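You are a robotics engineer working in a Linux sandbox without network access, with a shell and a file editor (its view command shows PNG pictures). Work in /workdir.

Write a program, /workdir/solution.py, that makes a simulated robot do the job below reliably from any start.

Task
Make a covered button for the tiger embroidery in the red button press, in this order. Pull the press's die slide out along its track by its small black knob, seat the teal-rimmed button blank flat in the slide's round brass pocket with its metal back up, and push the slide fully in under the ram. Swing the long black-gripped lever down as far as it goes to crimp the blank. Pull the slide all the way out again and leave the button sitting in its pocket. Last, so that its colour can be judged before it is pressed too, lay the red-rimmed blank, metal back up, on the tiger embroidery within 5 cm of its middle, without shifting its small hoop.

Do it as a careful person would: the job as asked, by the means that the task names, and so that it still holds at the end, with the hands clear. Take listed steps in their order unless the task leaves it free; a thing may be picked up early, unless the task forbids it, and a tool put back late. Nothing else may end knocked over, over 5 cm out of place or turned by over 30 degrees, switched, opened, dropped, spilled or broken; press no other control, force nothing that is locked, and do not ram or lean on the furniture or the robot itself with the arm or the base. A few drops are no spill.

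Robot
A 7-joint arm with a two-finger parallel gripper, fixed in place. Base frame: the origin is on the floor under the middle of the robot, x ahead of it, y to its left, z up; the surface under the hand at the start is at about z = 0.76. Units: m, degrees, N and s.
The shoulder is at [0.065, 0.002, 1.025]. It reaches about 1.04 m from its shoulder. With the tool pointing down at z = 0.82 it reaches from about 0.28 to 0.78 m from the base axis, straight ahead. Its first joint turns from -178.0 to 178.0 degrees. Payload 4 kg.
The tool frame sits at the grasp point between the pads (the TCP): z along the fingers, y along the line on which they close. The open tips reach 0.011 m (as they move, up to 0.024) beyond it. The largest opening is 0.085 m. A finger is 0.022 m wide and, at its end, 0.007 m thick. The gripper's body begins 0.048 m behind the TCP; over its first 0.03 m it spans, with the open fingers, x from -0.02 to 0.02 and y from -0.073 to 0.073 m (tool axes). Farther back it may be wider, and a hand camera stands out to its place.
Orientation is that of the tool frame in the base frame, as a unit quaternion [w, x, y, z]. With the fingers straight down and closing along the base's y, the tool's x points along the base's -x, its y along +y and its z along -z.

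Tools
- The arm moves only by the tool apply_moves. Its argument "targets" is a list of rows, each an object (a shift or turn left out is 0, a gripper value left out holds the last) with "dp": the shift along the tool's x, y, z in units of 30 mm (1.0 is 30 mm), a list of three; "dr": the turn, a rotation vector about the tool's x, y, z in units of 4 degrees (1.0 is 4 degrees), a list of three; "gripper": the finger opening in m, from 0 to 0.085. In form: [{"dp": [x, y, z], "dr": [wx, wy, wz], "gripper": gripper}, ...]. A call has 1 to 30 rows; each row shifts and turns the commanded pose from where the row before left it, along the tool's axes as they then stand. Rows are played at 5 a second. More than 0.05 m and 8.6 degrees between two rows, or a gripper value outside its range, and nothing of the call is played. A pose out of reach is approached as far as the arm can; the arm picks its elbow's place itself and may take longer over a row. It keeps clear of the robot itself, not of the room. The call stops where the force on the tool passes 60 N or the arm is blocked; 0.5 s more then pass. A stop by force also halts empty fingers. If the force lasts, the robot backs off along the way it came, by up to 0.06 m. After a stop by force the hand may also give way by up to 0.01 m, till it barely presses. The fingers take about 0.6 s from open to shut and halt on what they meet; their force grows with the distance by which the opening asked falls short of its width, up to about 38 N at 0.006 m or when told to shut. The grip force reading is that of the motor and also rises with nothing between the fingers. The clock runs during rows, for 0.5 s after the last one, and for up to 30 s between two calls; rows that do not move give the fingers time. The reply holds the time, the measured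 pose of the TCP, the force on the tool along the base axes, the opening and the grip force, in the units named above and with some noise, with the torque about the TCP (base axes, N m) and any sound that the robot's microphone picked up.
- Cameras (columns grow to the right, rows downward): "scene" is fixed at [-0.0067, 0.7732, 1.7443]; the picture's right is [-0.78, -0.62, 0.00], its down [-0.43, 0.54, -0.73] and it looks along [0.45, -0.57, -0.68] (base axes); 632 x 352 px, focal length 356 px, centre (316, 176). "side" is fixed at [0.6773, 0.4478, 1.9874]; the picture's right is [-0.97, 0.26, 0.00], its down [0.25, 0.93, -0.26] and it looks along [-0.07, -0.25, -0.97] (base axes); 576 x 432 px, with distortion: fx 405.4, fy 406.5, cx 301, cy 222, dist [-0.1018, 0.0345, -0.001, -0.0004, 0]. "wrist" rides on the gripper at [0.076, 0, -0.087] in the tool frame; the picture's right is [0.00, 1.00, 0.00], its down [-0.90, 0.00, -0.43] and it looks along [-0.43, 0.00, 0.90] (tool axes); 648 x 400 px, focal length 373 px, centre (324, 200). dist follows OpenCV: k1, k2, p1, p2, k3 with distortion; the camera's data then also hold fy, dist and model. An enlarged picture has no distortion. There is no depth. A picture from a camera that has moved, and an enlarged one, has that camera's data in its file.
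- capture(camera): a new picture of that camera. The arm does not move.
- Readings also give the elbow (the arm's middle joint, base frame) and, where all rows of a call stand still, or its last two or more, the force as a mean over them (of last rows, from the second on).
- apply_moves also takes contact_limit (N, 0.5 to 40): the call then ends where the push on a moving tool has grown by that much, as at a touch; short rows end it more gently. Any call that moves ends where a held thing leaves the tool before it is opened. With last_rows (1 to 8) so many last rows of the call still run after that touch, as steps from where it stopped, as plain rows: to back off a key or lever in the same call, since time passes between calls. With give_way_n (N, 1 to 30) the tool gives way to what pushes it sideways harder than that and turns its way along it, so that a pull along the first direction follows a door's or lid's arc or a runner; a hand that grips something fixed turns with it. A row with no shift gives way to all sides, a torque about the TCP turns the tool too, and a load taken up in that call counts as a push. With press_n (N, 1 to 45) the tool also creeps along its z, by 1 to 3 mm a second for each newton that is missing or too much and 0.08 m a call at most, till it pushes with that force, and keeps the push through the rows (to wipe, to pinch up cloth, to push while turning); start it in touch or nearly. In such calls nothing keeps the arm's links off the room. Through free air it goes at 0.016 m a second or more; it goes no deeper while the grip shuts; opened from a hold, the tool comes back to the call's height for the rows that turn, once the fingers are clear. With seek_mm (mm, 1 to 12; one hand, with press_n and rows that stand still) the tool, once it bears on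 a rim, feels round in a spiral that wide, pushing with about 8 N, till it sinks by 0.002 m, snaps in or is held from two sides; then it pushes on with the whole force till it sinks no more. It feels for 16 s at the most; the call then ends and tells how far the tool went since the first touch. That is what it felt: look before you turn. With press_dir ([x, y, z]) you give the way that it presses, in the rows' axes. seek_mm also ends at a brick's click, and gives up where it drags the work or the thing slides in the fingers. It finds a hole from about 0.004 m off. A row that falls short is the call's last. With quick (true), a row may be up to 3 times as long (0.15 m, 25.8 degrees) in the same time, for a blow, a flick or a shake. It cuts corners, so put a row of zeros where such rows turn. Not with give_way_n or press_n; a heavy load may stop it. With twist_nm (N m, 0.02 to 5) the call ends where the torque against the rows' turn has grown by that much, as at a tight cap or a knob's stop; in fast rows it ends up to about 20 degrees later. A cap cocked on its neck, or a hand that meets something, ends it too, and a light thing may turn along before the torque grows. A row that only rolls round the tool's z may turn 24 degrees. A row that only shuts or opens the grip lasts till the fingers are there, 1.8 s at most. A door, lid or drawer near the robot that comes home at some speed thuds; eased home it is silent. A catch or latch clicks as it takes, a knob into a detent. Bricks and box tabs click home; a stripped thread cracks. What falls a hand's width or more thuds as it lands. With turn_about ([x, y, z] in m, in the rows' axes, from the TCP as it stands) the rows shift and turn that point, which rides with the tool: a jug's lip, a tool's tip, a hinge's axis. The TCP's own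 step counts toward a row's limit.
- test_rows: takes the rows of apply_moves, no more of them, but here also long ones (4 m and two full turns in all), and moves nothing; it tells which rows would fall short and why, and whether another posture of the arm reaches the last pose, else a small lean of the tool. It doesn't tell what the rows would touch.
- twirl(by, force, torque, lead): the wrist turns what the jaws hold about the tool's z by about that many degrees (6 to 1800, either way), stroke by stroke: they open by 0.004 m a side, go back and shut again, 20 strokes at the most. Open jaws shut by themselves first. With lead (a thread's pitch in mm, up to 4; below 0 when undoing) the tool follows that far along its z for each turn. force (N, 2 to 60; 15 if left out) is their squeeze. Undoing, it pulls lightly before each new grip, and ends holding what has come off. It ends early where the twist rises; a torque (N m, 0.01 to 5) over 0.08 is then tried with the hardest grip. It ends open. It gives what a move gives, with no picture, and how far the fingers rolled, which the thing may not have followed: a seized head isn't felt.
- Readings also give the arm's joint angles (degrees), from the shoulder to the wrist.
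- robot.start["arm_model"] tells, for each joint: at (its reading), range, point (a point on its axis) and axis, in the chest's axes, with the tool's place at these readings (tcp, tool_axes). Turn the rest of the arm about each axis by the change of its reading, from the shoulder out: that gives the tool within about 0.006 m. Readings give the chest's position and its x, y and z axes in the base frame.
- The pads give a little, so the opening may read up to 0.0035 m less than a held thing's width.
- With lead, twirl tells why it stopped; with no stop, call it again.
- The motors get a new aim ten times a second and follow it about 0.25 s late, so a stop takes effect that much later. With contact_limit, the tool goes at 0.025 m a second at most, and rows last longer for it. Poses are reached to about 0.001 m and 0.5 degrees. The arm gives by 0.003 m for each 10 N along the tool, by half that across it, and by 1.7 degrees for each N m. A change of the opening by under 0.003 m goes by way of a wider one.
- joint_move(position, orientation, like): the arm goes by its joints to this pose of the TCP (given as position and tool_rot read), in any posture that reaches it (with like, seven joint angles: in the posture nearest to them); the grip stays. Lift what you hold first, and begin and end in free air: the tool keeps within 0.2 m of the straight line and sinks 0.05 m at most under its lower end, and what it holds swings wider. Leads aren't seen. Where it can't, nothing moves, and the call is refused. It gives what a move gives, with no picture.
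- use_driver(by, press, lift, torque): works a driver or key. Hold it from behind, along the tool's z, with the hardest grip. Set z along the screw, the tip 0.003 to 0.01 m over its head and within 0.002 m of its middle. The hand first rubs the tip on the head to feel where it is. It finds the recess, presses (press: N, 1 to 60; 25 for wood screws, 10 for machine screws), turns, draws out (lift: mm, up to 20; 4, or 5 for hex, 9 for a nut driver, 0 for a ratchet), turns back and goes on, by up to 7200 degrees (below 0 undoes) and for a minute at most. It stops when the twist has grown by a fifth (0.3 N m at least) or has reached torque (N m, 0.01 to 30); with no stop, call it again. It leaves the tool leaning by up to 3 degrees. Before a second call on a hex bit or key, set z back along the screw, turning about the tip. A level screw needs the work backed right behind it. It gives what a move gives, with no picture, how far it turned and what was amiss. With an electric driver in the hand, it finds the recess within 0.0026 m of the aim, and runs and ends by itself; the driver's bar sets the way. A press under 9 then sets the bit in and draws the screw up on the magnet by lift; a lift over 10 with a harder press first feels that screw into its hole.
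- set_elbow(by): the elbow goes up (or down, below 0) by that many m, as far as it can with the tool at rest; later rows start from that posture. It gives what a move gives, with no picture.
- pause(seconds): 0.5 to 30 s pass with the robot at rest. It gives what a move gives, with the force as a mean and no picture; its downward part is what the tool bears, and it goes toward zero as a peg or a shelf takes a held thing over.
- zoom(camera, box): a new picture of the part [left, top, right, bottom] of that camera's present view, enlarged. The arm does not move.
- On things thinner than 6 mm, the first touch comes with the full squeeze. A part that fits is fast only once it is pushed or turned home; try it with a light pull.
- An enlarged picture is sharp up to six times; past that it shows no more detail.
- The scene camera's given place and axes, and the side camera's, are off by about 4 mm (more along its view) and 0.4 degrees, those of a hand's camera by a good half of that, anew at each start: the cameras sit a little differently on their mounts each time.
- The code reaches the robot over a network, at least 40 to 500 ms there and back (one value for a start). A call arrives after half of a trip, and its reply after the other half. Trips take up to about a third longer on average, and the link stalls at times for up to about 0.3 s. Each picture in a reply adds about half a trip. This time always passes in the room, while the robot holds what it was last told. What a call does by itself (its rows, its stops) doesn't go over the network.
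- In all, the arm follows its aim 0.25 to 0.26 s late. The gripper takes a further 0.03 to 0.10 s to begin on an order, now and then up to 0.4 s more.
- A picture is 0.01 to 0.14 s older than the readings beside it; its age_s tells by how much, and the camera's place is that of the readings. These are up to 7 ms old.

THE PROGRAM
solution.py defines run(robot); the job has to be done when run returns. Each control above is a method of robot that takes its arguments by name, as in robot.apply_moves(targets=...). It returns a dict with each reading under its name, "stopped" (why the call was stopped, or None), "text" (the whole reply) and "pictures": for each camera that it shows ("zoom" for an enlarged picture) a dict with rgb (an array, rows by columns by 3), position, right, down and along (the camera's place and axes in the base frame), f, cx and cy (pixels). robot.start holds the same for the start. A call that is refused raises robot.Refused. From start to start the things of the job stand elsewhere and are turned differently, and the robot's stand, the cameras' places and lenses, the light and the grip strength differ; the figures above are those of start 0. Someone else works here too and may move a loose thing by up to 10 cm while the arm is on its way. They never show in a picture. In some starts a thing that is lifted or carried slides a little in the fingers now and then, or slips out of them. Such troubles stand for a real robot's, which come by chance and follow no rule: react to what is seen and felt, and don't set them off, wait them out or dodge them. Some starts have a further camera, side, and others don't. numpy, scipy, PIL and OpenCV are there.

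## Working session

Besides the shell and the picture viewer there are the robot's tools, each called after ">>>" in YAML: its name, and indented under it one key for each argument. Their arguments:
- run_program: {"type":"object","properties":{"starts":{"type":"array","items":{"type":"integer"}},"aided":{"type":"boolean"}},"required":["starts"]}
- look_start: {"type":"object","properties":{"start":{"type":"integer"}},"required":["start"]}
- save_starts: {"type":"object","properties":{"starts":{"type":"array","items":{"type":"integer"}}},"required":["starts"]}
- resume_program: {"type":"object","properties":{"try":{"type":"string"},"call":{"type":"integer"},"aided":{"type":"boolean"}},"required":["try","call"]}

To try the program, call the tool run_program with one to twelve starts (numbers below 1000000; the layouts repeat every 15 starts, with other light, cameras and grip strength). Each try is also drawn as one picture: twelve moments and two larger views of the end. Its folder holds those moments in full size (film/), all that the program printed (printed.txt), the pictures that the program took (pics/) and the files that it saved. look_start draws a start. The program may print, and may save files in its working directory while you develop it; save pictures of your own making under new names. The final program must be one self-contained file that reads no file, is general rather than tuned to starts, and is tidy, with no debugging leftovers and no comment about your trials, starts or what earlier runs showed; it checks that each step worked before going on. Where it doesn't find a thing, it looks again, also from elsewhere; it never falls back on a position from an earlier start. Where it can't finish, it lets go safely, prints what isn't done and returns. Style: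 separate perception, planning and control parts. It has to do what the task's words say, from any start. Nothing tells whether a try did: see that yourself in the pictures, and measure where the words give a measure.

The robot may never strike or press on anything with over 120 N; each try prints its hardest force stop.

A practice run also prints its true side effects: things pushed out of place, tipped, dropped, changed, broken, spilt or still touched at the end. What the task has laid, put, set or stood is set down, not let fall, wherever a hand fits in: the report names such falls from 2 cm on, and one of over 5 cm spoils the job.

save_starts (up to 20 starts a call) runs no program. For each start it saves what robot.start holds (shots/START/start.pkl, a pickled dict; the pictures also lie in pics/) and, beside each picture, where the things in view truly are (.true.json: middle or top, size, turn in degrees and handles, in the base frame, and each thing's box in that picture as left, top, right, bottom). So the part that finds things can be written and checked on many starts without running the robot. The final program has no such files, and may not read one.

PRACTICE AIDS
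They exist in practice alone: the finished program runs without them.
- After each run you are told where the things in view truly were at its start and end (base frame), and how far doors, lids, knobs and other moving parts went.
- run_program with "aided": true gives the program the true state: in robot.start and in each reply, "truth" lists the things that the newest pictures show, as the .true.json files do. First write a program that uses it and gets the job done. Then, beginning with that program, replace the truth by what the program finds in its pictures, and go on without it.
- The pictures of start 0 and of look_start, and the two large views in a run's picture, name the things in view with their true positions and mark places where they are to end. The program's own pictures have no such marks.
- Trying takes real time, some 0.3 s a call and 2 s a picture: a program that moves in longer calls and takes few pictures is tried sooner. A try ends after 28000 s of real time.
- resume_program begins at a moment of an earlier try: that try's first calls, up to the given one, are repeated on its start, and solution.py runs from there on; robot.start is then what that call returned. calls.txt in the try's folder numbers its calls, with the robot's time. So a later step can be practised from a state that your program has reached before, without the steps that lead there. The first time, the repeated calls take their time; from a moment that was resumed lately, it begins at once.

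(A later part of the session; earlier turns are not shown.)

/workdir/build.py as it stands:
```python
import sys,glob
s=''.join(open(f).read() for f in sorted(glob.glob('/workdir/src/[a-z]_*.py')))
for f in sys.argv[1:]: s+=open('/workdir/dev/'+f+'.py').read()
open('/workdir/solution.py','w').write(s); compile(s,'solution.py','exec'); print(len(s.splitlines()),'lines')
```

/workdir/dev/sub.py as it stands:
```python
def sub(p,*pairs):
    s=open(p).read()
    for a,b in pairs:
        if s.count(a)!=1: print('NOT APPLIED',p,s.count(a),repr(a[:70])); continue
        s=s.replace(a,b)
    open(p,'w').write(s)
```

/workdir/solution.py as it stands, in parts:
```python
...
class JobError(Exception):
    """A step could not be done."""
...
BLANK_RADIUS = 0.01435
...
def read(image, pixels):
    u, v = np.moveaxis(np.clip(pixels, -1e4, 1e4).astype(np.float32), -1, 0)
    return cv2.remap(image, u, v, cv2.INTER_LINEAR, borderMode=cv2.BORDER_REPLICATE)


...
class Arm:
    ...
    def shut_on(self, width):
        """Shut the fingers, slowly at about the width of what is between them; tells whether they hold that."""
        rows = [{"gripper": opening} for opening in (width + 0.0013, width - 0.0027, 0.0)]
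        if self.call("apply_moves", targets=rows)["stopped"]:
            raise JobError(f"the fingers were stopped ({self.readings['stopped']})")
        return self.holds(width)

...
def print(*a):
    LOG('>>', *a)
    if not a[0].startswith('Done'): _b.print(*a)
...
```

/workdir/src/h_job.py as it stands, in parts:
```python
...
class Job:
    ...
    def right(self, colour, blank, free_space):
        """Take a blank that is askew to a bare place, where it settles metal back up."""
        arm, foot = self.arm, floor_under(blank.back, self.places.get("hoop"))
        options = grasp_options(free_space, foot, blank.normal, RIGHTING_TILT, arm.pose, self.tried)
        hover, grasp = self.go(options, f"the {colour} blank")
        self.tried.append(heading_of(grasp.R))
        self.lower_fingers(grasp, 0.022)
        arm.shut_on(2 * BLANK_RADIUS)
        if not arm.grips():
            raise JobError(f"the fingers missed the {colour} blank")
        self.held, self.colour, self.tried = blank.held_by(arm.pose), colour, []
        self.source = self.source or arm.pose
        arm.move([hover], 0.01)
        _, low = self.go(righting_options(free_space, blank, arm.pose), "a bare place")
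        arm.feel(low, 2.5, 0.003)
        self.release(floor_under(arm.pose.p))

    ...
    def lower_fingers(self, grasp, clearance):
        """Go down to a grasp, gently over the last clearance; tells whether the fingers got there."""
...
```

```bash
cd /workdir; grep -n ">>" runs/034_start94/log.txt; awk '/Setback/{c++} {print}' runs/034_start94/log.txt | grep -n "" | sed -n '/left the tool/,/Done: seat/p' | cut -c1-230 | head -130
```

```text
39:>> Done: find the press.
63:>> Done: pull the slide out.
98:>> Setback (seat the teal blank in the pocket): the arm was stopped (stopped in row 28: the held thing left the tool; the commanded pose is now the measured one).
126:>> Setback (seat the teal blank in the pocket): the fingers were stopped (stopped in row 3: the force on the tool passed its limit at 60 N (the readings are from after the stop); the commanded pose is now the measured one).
221:>> Done: seat the teal blank in the pocket.
240:>> Done: push the slide in.
267:>> Done: crimp the blank.
288:>> Done: pull the slide out again.
361:>> Done: lay the red blank on the embroidery.
97: 46 125.3 apply_m {'n': 28} [ 649.5 -138.8  937.8] F [0.7, 0.4, -0.1] o 0.0 26.0 stopped in row 28: the held thing left the tool; the commanded pose is now the measured one ('heard', 'thud')
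98:>> Setback (seat the teal blank in the pocket): the arm was stopped (stopped in row 28: the held thing left the tool; the commanded pose is now the measured one).
99: 47 126.6 apply_m {'n': 1, 'g': 0.04} [ 649.4 -138.8  937.6] F [-0.2, 0.3, -0.2] o 0.04 0.1 
100: 48 128.3 apply_m {'n': 5} [ 637.3 -138.5  986.4] F [0.3, -0.6, 1.3] o 0.04 0.1 
101:       berth_at Berth[ 730.3 -139.2  785.5] -0 5
102: 49 129.6 apply_m {'n': 1, 'g': 0.085} [ 637.3 -138.5  986.1] F [-0.1, 0.4, -0.3] o 0.0853 0.1 
103:       route ('cost 0.00', None, 'option', [0], 'heading 118') 0.0s q [   5.2   34.    35.9   77.8  -28.1   62.1 -146. ]
104: 50 135.4 apply_m {'n': 26} [ 634.3 -110.4  998.7] F [0.2, 0.0, -0.2] o 0.0853 0.0 
105: 51 135.4 capture {} [ 634.3 -110.4  998.7] F [0.2, 0.0, -0.2] o 0.0853 0.0 
106:      truth but [656, -102, 762] t180; but [368, 261, 767]; tig [538, 439, 767]; but [695, 10, 767];
107:       spot_blanks teal []
108: 52 135.4 zoom {'box': [253, 154, 390, 239]} [ 634.3 -110.4  998.7] F [0.2, 0.0, -0.2] o 0.0853 0.0 
109:      truth but [656, -102, 762] t180; but [368, 261, 767]; tig [538, 439, 767]; but [695, 10, 767];
110:       find_blank teal None
111:       spot_faces teal [[ 655.6 -101.7  769. ]]
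112: 53 135.4 zoom {'box': [226, 185, 367, 273]} [ 634.3 -110.4  998.7] F [0.2, 0.0, -0.2] o 0.0853 0.0 
113:      truth but [656, -102, 762] t180; but [368, 261, 767]; tig [538, 439, 767]; but [695, 10, 767];
114:       find_face teal Blank[ 655.6 -101.9  760. ] tilt 180.0
115: 54 137.8 apply_m {'n': 1, 'g': 0.04} [ 634.3 -110.5  998.4] F [-0.5, -0.5, -0.8] o 0.0408 0.0 
116:       costs -180:26.6 -165:35.7 -150:48.3 -135:62.7 -119:72.2 -105:73.3 -89:60.5 -75:40.6 -59:28.0 -45:18.7 -30:11.8 -15:14.2 0:15.1 15:16.9 30:21.7 45:33.4 59:50.7 75:72.4 90:80.5 105:78.2 120:64.7 135:46.7 150:29.3 165:22.9
117:       route ('cost 0.00', None, 'option', [30], 'heading -30') 0.0s q [ 13.1  31.7  20.7  79.4  12.9  57.8 -64.2]
118: 55 144.7 apply_m {'n': 30} [649.6 -99.7 936.2] F [0.2, 0.6, 0.9] o 0.0408 0.1 
119: 56 146.5 apply_m {'n': 6} [ 652.5 -100.1  831.6] F [-0.5, 0.1, -0.6] o 0.0408 0.0 
120: 57 148.2 apply_m {'contact_limit': 4, 'n': 5} [648.9 -97.8 808.1] F [0.5, 0.1, -0.4] o 0.0408 0.0 
121: 58 149.2 apply_m {'n': 1} [650.  -98.9 809.4] F [-0.1, 0.5, 0.0] o 0.0408 0.0 
122: 59 150.1 apply_m {'n': 1} [649.8 -98.7 809.1] F [0.1, -0.5, -0.4] o 0.0408 0.0 
123: 60 151.0 apply_m {'n': 1} [649.9 -98.7 809.2] F [-0.2, -0.2, -0.2] o 0.0408 0.0 
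124: 61 153.2 apply_m {'contact_limit': 3, 'n': 8} [651.4 -98.9 792.3] F [-0.2, -0.4, 1.2] o 0.0408 0.1 stopped in row 8: TOUCH's line, as far alo
125: 62 154.9 apply_m {'n': 3, 'g': 0.0} [652.4 -99.  793.5] F [0.2, 0.9, 0.7] o 0.0 0.1 stopped in row 3: the force on the tool passed its limit at 60 N (the readings are from after the stop); the commanded pose is now
126:>> Setback (seat the teal blank in the pocket): the fingers were stopped (stopped in row 3: the force on the tool passed its limit at 60 N (the readings are from after the stop); the commanded pose is now the measured one).
127: 63 156.2 apply_m {'n': 1, 'g': 0.04} [652.4 -99.1 793.8] F [1.3, -0.1, 1.0] o 0.0401 0.1 
128: 64 159.0 apply_m {'n': 11} [634.6 -88.1 930.1] F [0.0, 0.2, -0.3] o 0.0401 0.0 
129:       berth_at Berth[ 730.3 -139.2  785.5] -0 5
130: 65 160.1 apply_m {'n': 1, 'g': 0.085} [635.2 -87.5 929.1] F [-0.6, -0.4, 0.1] o 0.085 0.1 
131:       route ('cost 0.00', None, 'option', [0], 'heading -139') 0.0s q [-22.8  33.5 -30.7  94.1  44.3  42.9 119.9]
132: 66 166.0 apply_m {'n': 26} [ 631.7 -123.4 1009.5] F [0.4, -0.5, 0.2] o 0.085 0.2 
133: 67 166.0 capture {} [ 631.7 -123.4 1009.5] F [0.4, -0.5, 0.2] o 0.085 0.2 
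134:      truth but [657, -133, 762] t180; but [368, 261, 767]; tig [538, 439, 767]; but [695, 10, 767];
135:       spot_blanks teal []
136: 68 166.0 zoom {'box': [254, 153, 391, 238]} [ 631.7 -123.4 1009.5] F [0.4, -0.5, 0.2] o 0.085 0.2 
137:      truth but [657, -133, 762] t180; but [368, 261, 767]; tig [538, 439, 767]; but [695, 10, 767];
138:       find_blank teal None
139:       spot_faces teal [[ 658.6 -131.9  769. ]]
140: 69 166.0 zoom {'box': [280, 172, 417, 257]} [ 631.7 -123.4 1009.5] F [0.4, -0.5, 0.2] o 0.085 0.2 
141:      truth but [657, -133, 762] t180; but [368, 261, 767]; tig [538, 439, 767]; but [695, 10, 767];
142:       find_face teal Blank[ 657.7 -132.4  760. ] tilt 180.0
143: 70 168.4 apply_m {'n': 1, 'g': 0.04} [ 631.6 -123.9 1009.3] F [-0.7, 0.5, -0.6] o 0.0407 0.0 
144:       costs -180:43.7 -165:47.7 -150:65.8 -135:77.2 -119:89.0 -105:95.1 -89:97.2 -75:86.9 -59:65.6 -45:57.6 -30:66.6 -15:30.5 0:15.3 15:16.1 30:24.2 45:36.8 59:56.6 75:78.9 90:94.2 105:98.4 120:92.9 135:82.8 150:73.8 165:59.0
145:       route ('cost 0.00', None, 'option', [37], 'heading 5') 0.0s q [-38.6  33.7 -25.   75.9  -9.7  60.4  64. ]
146: 71 175.3 apply_m {'n': 30} [ 650.4 -132.4  937.7] F [0.0, 0.5, 0.7] o 0.0407 0.1 
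147: 72 177.2 apply_m {'n': 6} [ 654.  -132.7  832.9] F [0.0, -0.4, 1.5] o 0.0407 0.1 
148: 73 179.0 apply_m {'contact_limit': 4, 'n': 5} [ 650.5 -132.8  806.9] F [0.2, -0.6, -0.2] o 0.0407 0.1 
149: 74 179.9 apply_m {'n': 1} [ 651.7 -133.3  808.3] F [-0.4, 0.9, -0.1] o 0.0407 0.0 
150: 75 182.2 apply_m {'contact_limit': 3, 'n': 8} [ 650.9 -132.6  785. ] F [-0.3, -0.3, -0.8] o 0.0407 0.1 
151: 76 183.0 apply_m {'n': 1} [ 651.1 -132.5  786.7] F [0.3, -0.2, 0.4] o 0.0407 0.1 
152: 77 183.9 apply_m {'n': 1} [ 651.7 -133.2  786.8] F [-1.2, 0.6, -0.9] o 0.0407 0.2 
153: 78 186.1 apply_m {'n': 3, 'g': 0.0} [ 651.9 -132.9  787.8] F [0.1, 0.4, 2.9] o 0.0282 30.4 
154: 79 187.7 apply_m {'n': 5} [ 651.6 -133.3  830.5] F [0.4, 0.9, -0.1] o 0.0282 30.0 
155:       route ('cost 1.19', array([-43.8,  18.5, -58.1,  83.5,  15.6,  86.7, -38.9]), 'option', [299], 'heading 155') 0.2s q [  -4.7   41.6   19.7   96.9  -49.3   29.  -116.7]
156: 80 191.1 apply_m {'n': 12} [ 438.4  -92.6 1101.4] F [-0.1, -0.2, 0.9] o 0.0282 29.5 
157: 81 197.9 joint_m {} [ 449.6  -12.9 1099.6] F [0.6, 0.7, 0.2] o 0.0279 28.6 
158: 82 202.8 apply_m {'n': 21} [733.4 -21.2 806.3] F [-0.2, 0.6, 0.4] o 0.0279 28.2 
159: 83 204.2 apply_m {'contact_limit': 2.5, 'n': 16} [734.9 -21.3 803.3] F [0.3, 0.1, 0.6] o 0.0279 28.4 stopped in row 3: TOUCH's line, as far alo
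160: 84 205.2 apply_m {'n': 1, 'g': 0.04} [734.4 -22.3 803.6] F [0.2, 0.1, -0.2] o 0.0401 0.1 
161: 85 206.9 apply_m {'n': 5} [734.4 -21.1 849. ] F [0.2, 1.0, -0.2] o 0.0408 0.1 
162: 86 208.2 apply_m {'n': 1, 'g': 0.085} [734.4 -20.9 848.8] F [0.3, 0.6, -0.9] o 0.0846 0.1 
163:       route ('cost 0.00', None, 'option', [4], 'heading 38') 0.3s q [  -3.9   55.3  -24.7  108.1  132.9   61.7 -149.1]
164: 87 214.8 apply_m {'n': 28} [ 545.2 -170.9 1090.5] F [0.5, 1.0, 0.5] o 0.0846 0.0 
165: 88 214.8 capture {} [ 545.2 -170.9 1090.5] F [0.5, 1.0, 0.5] o 0.0846 0.0 
166:      truth but [725, -17, 767]; but [368, 261, 767]; tig [538, 439, 767]; but [695, 10, 767];
167:       spot_blanks teal [[723.8 -17.4 769. ]]
168: 89 214.8 zoom {'box': [276, 166, 384, 233]} [ 545.2 -170.9 1090.5] F [0.5, 1.0, 0.5] o 0.0846 0.0 
169:      truth but [725, -17, 767]; but [368, 261, 767]; tig [538, 439, 767]; but [695, 10, 767];
170:       find_blank teal Blank[721.8 -19.  773.2] tilt 0.5
171:       grounded Blank[724.6 -16.6 769. ] tilt 0.0
172: 90 216.9 apply_m {'n': 1, 'g': 0.04} [ 545.2 -171.  1090.3] F [0.4, 0.0, 0.6] o 0.0401 0.0 
173:       costs -180:2.6 -165:7.9 -150:13.7 -135:18.2 -119:22.1 -105:21.6 -89:15.6 -75:5.2 -59:0.8 -45:0.9 -30:1.6 -15:1.7 0:2.3 15:8.2 30:15.4 45:18.2 59:17.9 75:18.7 90:17.1 105:10.8 120:5.0 135:3.0 150:1.4 165:0.4
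174:       route ('cost 1.38', array([-49.3,  23.8, -72.1,  83.3,  22.6,  89.1, 108.4]), 'option', [26], 'heading -50') 3.9s q [ -49.8   27.3  -37.9   70.3    4.3   78.8 -125.7]
175: 91 223.6 apply_m {'n': 10} [ 429.7 -135.3 1099.3] F [-0.5, -0.3, -0.4] o 0.0401 0.2 
176: 92 235.7 joint_m {} [ 449.9   -9.5 1099.4] F [-0.6, 0.1, 0.0] o 0.0401 0.1 
177: 93 240.4 apply_m {'n': 20} [723.4 -16.2 831.9] F [0.7, 0.0, 0.7] o 0.0401 0.2 
178: 94 240.4 zoom {'box': [211, 106, 437, 246]} [723.4 -16.2 831.9] F [0.7, 0.0, 0.7] o 0.0401 0.2 
179:      truth but [725, -17, 767]; but [368, 261, 767]; tig [538, 439, 767]; but [695, 10, 767];
180:       find_blank teal Blank[724.8 -15.8 769.7] tilt 1.1
181:       grounded Blank[725.2 -16.2 769. ] tilt 0.0
182: 95 241.5 apply_m {'n': 1, 'g': 0.04} [723.  -16.2 831.5] F [-0.1, -0.7, -0.8] o 0.0401 0.1 
183: 96 243.6 apply_m {'contact_limit': 4, 'n': 7} [725.1 -13.3 800.3] F [0.6, -0.4, -0.1] o 0.0401 0.1 
184: 97 244.5 apply_m {'n': 1} [724.4 -14.3 800.7] F [-0.2, 0.7, 0.1] o 0.0401 0.0 
185: 98 245.4 apply_m {'n': 1} [724.4 -14.2 800.7] F [0.3, 0.4, -0.5] o 0.0401 0.0 
186: 99 246.2 apply_m {'n': 1} [723.9 -15.2 800.7] F [-0.8, -0.4, 0.8] o 0.0401 0.0 
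187:100 247.9 apply_m {'contact_limit': 3, 'n': 5} [724.2 -14.4 785.7] F [0.1, -0.2, -0.4] o 0.0401 0.0 
188:101 249.4 apply_m {'n': 3, 'g': 0.0} [723.9 -14.4 786. ] F [0.2, 0.3, 0.8] o 0.0289 30.7 
189:102 249.4 zoom {'box': [225, 202, 417, 320]} [723.9 -14.4 786. ] F [0.2, 0.3, 0.8] o 0.0289 30.7 
190:      truth but [725, -16, 767]; but [368, 261, 767]; tig [538, 439, 767]; but [695, 10, 767];
191:       find_blank teal Blank[724.8 -13.6 770.6] tilt 2.9
192:103 251.4 apply_m {'n': 5} [723.9 -15.4 831.5] F [0.0, -0.5, 0.1] o 0.0289 31.1 
193:       route ('cost 0.00', None, 'option', [0], 'heading -0') 0.0s q [-14.2  60.9 -44.6  63.5  56.7  67.8  96.1]
194:104 254.5 apply_m {'n': 12} [ 651.4 -138.5  939.6] F [-0.7, 0.4, -0.1] o 0.0289 31.0 
195:105 256.7 apply_m {'n': 8} [ 726.9 -140.9  857.6] F [-0.9, -0.1, 0.7] o 0.0289 30.6 
196:106 256.7 capture {} [ 726.9 -140.9  857.6] F [-0.9, -0.1, 0.7] o 0.0289 30.6 
197:      truth but [729, -141, 839]; but [368, 261, 767]; tig [538, 439, 767]; but [695, 10, 767];
198:       fit_press [Press[ 810.2 -139.5  760.5] -0.16, [-3.1  0.4  1.2] [15. 14.  5.]]
199:       slide_travel 0.0808
200:107 256.7 zoom {'box': [217, 194, 433, 327]} [ 726.9 -140.9  857.6] F [-0.9, -0.1, 0.7] o 0.0289 30.6 
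201:      truth but [729, -141, 839]; but [368, 261, 767]; tig [538, 439, 767]; but [695, 10, 767];
202:       find_blank teal Blank[ 729.9 -140.2  840.1] tilt 1.0
203:       held [ 2.6  1.1 16.9] [-25.7   0.6 -96.6] -> [ 2.1  0.8 17. ] [-25.7   0.6 -96.6]
204:108 259.1 apply_m {'contact_limit': 4, 'n': 5} [ 728.  -139.8  835.6] F [-0.5, -0.7, 0.7] o 0.0289 30.9 
205:109 259.1 zoom {'box': [216, 195, 432, 328]} [ 728.  -139.8  835.6] F [-0.5, -0.7, 0.7] o 0.0289 30.9 
206:      truth but [730, -140, 817]; but [368, 261, 767]; tig [538, 439, 767]; but [695, 10, 767];
207:       find_blank teal Blank[ 731.2 -138.8  818.2] tilt 0.6
208:       held [ 2.1  0.8 17. ] [-25.7   0.6 -96.6] -> [ 1.7  0.9 17.1] [-25.7   0.6 -96.6]
209:110 260.6 apply_m {'contact_limit': 4, 'n': 3} [ 726.5 -140.1  821.3] F [0.5, 0.3, -0.2] o 0.0289 31.1 
210:111 260.6 zoom {'box': [217, 196, 432, 328]} [ 726.5 -140.1  821.3] F [0.5, 0.3, -0.2] o 0.0289 31.1 
211:      truth but [728, -140, 803] t1; but [368, 261, 767]; tig [538, 439, 767]; but [695, 10, 767];
212:       find_blank teal Blank[ 729.7 -139.   804.3] tilt 0.7
213:       held [ 1.7  0.9 17.1] [-25.7   0.6 -96.6] -> [ 1.3  1.2 17.2] [-25.7   0.6 -96.6]
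214:112 263.6 apply_m {'contact_limit': 2.5, 'n': 10} [ 725.7 -140.1  815.2] F [-0.4, 0.3, -0.2] o 0.0289 31.0 stopped in row 10: TOUCH's line, as far al
215:113 264.7 apply_m {'n': 1, 'g': 0.04} [ 725.7 -140.   815.2] F [0.2, -0.3, -0.1] o 0.0397 0.0 
216:114 266.4 apply_m {'n': 5} [ 726.1 -140.6  860.8] F [-0.3, 0.0, -0.4] o 0.0397 0.1 
217:115 266.4 zoom {'box': [224, 113, 427, 238]} [ 726.1 -140.6  860.8] F [-0.3, 0.0, -0.4] o 0.0397 0.1 
218:      truth but [729, -140, 793]; but [368, 261, 767]; tig [538, 439, 767]; but [695, 10, 767];
219:       find_blank teal Blank[ 728.5 -139.5  795.8] tilt 0.5
220:       is_crimped False
221:>> Done: seat the teal blank in the pocket.
```

```bash
cd /workdir && grep -n -B22 -A6 "Setback" runs/034_start95/log.txt | cut -c1-230
```

```text
67- 29  61.6 capture {} [477.   56.8 998.7] F [-0.1, 0.7, 0.1] o 0.085 0.2 
68-      truth but [507, 59, 767]; but [357, 324, 767]; tig [528, 566, 767]; but [745, 160, 767];
69-       spot_blanks teal [[508.5  58.7 769. ]]
70- 30  61.6 zoom {'box': [253, 156, 394, 243]} [477.   56.8 998.7] F [-0.1, 0.7, 0.1] o 0.085 0.2 
71-      truth but [507, 59, 767]; but [357, 324, 767]; tig [528, 566, 767]; but [745, 160, 767];
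72-       find_blank teal Blank[507.6  58.8 767.4] tilt 4.6
73-       grounded Blank[507.6  58.8 769. ] tilt 0.0
74- 31  63.3 apply_m {'n': 1, 'g': 0.04} [477.   56.7 998.6] F [0.3, 0.9, 0.3] o 0.0406 0.1 
75-       costs -180:19.7 -165:18.8 -150:28.3 -135:55.6 -119:68.3 -105:84.7 -89:93.4 -75:94.1 -59:76.1 -45:55.2 -30:37.0 -15:19.5 0:5.4 15:4.3 30:16.1 45:36.6 59:55.3 75:72.7 90:95.2 105:96.1 120:85.3 135:70.0 150:54.8 165:33.1
76-       route ('cost 0.00', None, 'option', [38], 'heading 10') 0.0s q [ 65.7   2.7  60.8 120.9  -4.9  32.2   5. ]
77- 32  70.2 apply_m {'n': 30} [503.9  58.6 937.1] F [0.0, -0.2, -0.1] o 0.0406 0.0 
78- 33  72.0 apply_m {'n': 6} [506.5  58.3 833.9] F [-1.6, -1.0, -0.1] o 0.0406 0.0 
79- 34  72.0 zoom {'box': [212, 106, 436, 244]} [506.5  58.3 833.9] F [-1.6, -1.0, -0.1] o 0.0406 0.0 
80-      truth but [507, 59, 767]; but [357, 324, 767]; tig [528, 566, 767]; but [745, 160, 767];
81-       find_blank teal Blank[506.9  58.3 769.3] tilt 1.4
82-       grounded Blank[507.1  58.4 769. ] tilt 0.0
83- 35  73.0 apply_m {'n': 1, 'g': 0.04} [506.5  58.6 833.6] F [0.4, 0.2, -0.4] o 0.0406 0.0 
84- 36  74.9 apply_m {'contact_limit': 4, 'n': 7} [505.4  57.8 797.4] F [-0.6, -0.7, 0.1] o 0.0406 0.0 
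85- 37  75.7 apply_m {'n': 1} [505.3  57.8 799.5] F [-0.1, -0.3, 0.4] o 0.0406 0.1 
86- 38  77.2 apply_m {'contact_limit': 3, 'n': 5} [504.5  58.1 791.7] F [-0.4, 0.8, 1.0] o 0.0406 0.1 stopped in row 5: TOUCH's line, as far alo
87- 39  78.2 apply_m {'contact_limit': 4, 'n': 2} [502.6  57.3 800.3] F [0.5, -0.2, -1.0] o 0.0406 0.0 
88- 40  79.9 apply_m {'contact_limit': 3, 'n': 5} [501.9  57.1 788.7] F [-0.8, 0.0, 0.9] o 0.0407 0.2 stopped in row 5: TOUCH's line, as far alo
89:>> Setback (seat the teal blank in the pocket): the fingers met something beside the blank.
90- 41  82.7 apply_m {'n': 11} [489.6  54.7 931.2] F [-0.5, 1.0, 0.1] o 0.0406 0.0 
91-       berth_at Berth[780.3   9.8 785.1] 0 10
92- 42  83.9 apply_m {'n': 1, 'g': 0.085} [489.7  55.  931.1] F [0.9, -0.4, 0.1] o 0.0852 0.0 
93-       route ('cost 0.00', None, 'option', [0], 'heading 137') 0.0s q [  63.    41.7   90.6  115.8  -58.2   63.6 -119.5]
94- 43  89.7 apply_m {'n': 26} [485.1  79.8 998.3] F [0.5, 0.3, -0.7] o 0.0852 0.1 
95- 44  89.7 capture {} [485.1  79.8 998.3] F [0.5, 0.3, -0.7] o 0.0852 0.1 
--
201-113 194.1 apply_m {'n': 1} [ 875.1  -24.2 1056.1] F [0.0, 1.2, 0.3] o 0.0235 40.0 
202-114 195.4 apply_m {'n': 1, 'g': 0.06} [ 875.1  -24.2 1056.9] F [-0.8, 0.6, 0.2] o 0.0611 0.0 
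203-115 198.1 apply_m {'n': 7} [ 731.2  -25.1 1116.4] F [0.0, -0.3, -0.2] o 0.0611 0.0 
204->> Done: crimp the blank.
205-       route ('cost 0.00', None, 'option', [0], 'heading 0') 0.0s q [  26.4   21.    41.5   97.6  -65.3   20.5 -120.2]
206-116 200.7 apply_m {'n': 10} [698.9  10.1 937.1] F [-0.2, 0.4, -0.1] o 0.0611 0.0 
207-117 201.7 apply_m {'n': 1, 'g': 0.04} [698.9  10.1 937.1] F [0.0, 0.1, 0.3] o 0.0396 0.0 
208-118 204.0 apply_m {'n': 5} [799.5   7.2 843.4] F [-0.7, -0.2, 0.0] o 0.0396 0.1 
209-119 206.0 apply_m {'contact_limit': 8, 'n': 7} [810.4  10.7 810.1] F [-0.5, 0.9, 0.4] o 0.0396 0.0 
210-120 207.5 apply_m {'n': 1} [811.3  10.5 811.4] F [-0.3, 0.3, -0.6] o 0.0396 0.0 
211-121 208.3 apply_m {'n': 1} [811.3  10.3 810.2] F [0.7, 0.7, -0.3] o 0.0396 0.1 
212-122 209.0 apply_m {'n': 1} [811.3  10.5 811.1] F [0.4, -0.5, -0.1] o 0.0396 0.1 
213-123 210.7 apply_m {'n': 3, 'g': 0.0} [811.    9.9 811. ] F [-2.3, -0.2, 0.4] o 0.0161 41.8 
214-124 213.2 apply_m {'contact_limit': 8, 'n': 18} [772.8   9.9 811.2] F [1.7, -0.7, 0.5] o 0.0161 41.9 stopped in row 10: TOUCH's line, as far al
215-125 214.2 apply_m {'n': 1, 'g': 0.04} [771.9  10.1 811.5] F [-0.3, -0.4, 0.3] o 0.0399 0.1 
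216-126 216.0 apply_m {'n': 6} [700.3   8.6 939.7] F [-0.2, 0.6, -0.8] o 0.0399 0.0 
217-       route ('cost 0.00', None, 'option', [0], 'heading 0') 0.0s q [  30.3   38.3   48.2   92.8  -52.5   37.6 -139.7]
218-127 218.6 apply_m {'n': 10} [750.8   8.1 912.4] F [0.1, -0.1, -0.7] o 0.0399 0.0 
219-128 218.6 capture {} [750.8   8.1 912.4] F [0.1, -0.1, -0.7] o 0.0399 0.0 
220-      truth but [821, 10, 793]; but [357, 324, 767]; tig [528, 566, 767]; but [745, 160, 767];
221-       fit_press [Press[860.4   9.7 760. ] 0.02, [-0.3 -0.4  1.1] [-11.   3.   8.]]
222-       slide_travel 0.0376
223:>> Setback (pull the slide out again): the slide is not at the end of its track.
224-129 220.2 apply_m {'n': 5} [743.7   8.8 964.6] F [-0.3, -0.2, 0.7] o 0.0399 0.1 
225-       route ('cost 0.00', None, 'option', [0], 'heading 0') 0.0s q [  17.7   53.9   50.4   47.7  -41.2   81.5 -162.8]
226-130 222.8 apply_m {'n': 10} [697.3   9.2 939.3] F [0.3, 0.0, -0.1] o 0.0399 0.0 
227-131 223.6 apply_m {'n': 1, 'g': 0.04} [697.4   9.1 939. ] F [-0.3, 0.4, -0.1] o 0.0399 0.1 
228-132 225.7 apply_m {'n': 4} [761.2  12.6 839.5] F [0.3, 0.1, -0.7] o 0.0399 0.1 
229-133 227.5 apply_m {'contact_limit': 8, 'n': 6} [772.5   8.2 812.7] F [0.2, 0.2, 0.2] o 0.0399 0.1 
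```

```bash
cd /workdir && PYTHONPATH=dev python3 - <<'E'
from sub import sub
sub('src/h_job.py',
('''        self.lower_fingers(grasp, 0.022)
        arm.shut_on(2 * BLANK_RADIUS)
''','''        if not self.lower_fingers(grasp, 0.022) and blank.tilt > 90 and len(self.tried) < 3:
            raise JobError("the fingers met something beside the blank")
        arm.shut_on(2 * BLANK_RADIUS)
'''))
E
python3 build.py && python3 - <<'E'
import ast,re,collections
s=open('/workdir/solution.py').read(); t=ast.parse(s)
names=collections.Counter(re.findall(r'[A-Za-z_][A-Za-z_0-9]*',s))
defs=[]
for n in ast.walk(t):
    if isinstance(n,(ast.FunctionDef,ast.ClassDef)): defs.append(n.name)
    if isinstance(n,ast.Name) and isinstance(n.ctx,ast.Store): defs.append(n.id)
    if isinstance(n,ast.Attribute) and isinstance(n.ctx,ast.Store): defs.append(n.attr)
    if isinstance(n,ast.alias): defs.append(n.asname or n.name)
print('once:',sorted({d for d in defs if names[d]<2}))
for f in ast.walk(t):
    if isinstance(f,ast.FunctionDef):
        st={n.id for n in ast.walk(f) if isinstance(n,ast.Name) and isinstance(n.ctx,ast.Store)}|{a.arg for a in f.args.args}
        ld={n.id for n in ast.walk(f) if isinstance(n,ast.Name) and isinstance(n.ctx,ast.Load)}
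        u=st-ld-{'_','self'}
        if u: print(f.name,u)
E
grep -n "truth\|open(\|debug\|start [0-9]" solution.py
```

```text
1424 lines
once: ['run']
```

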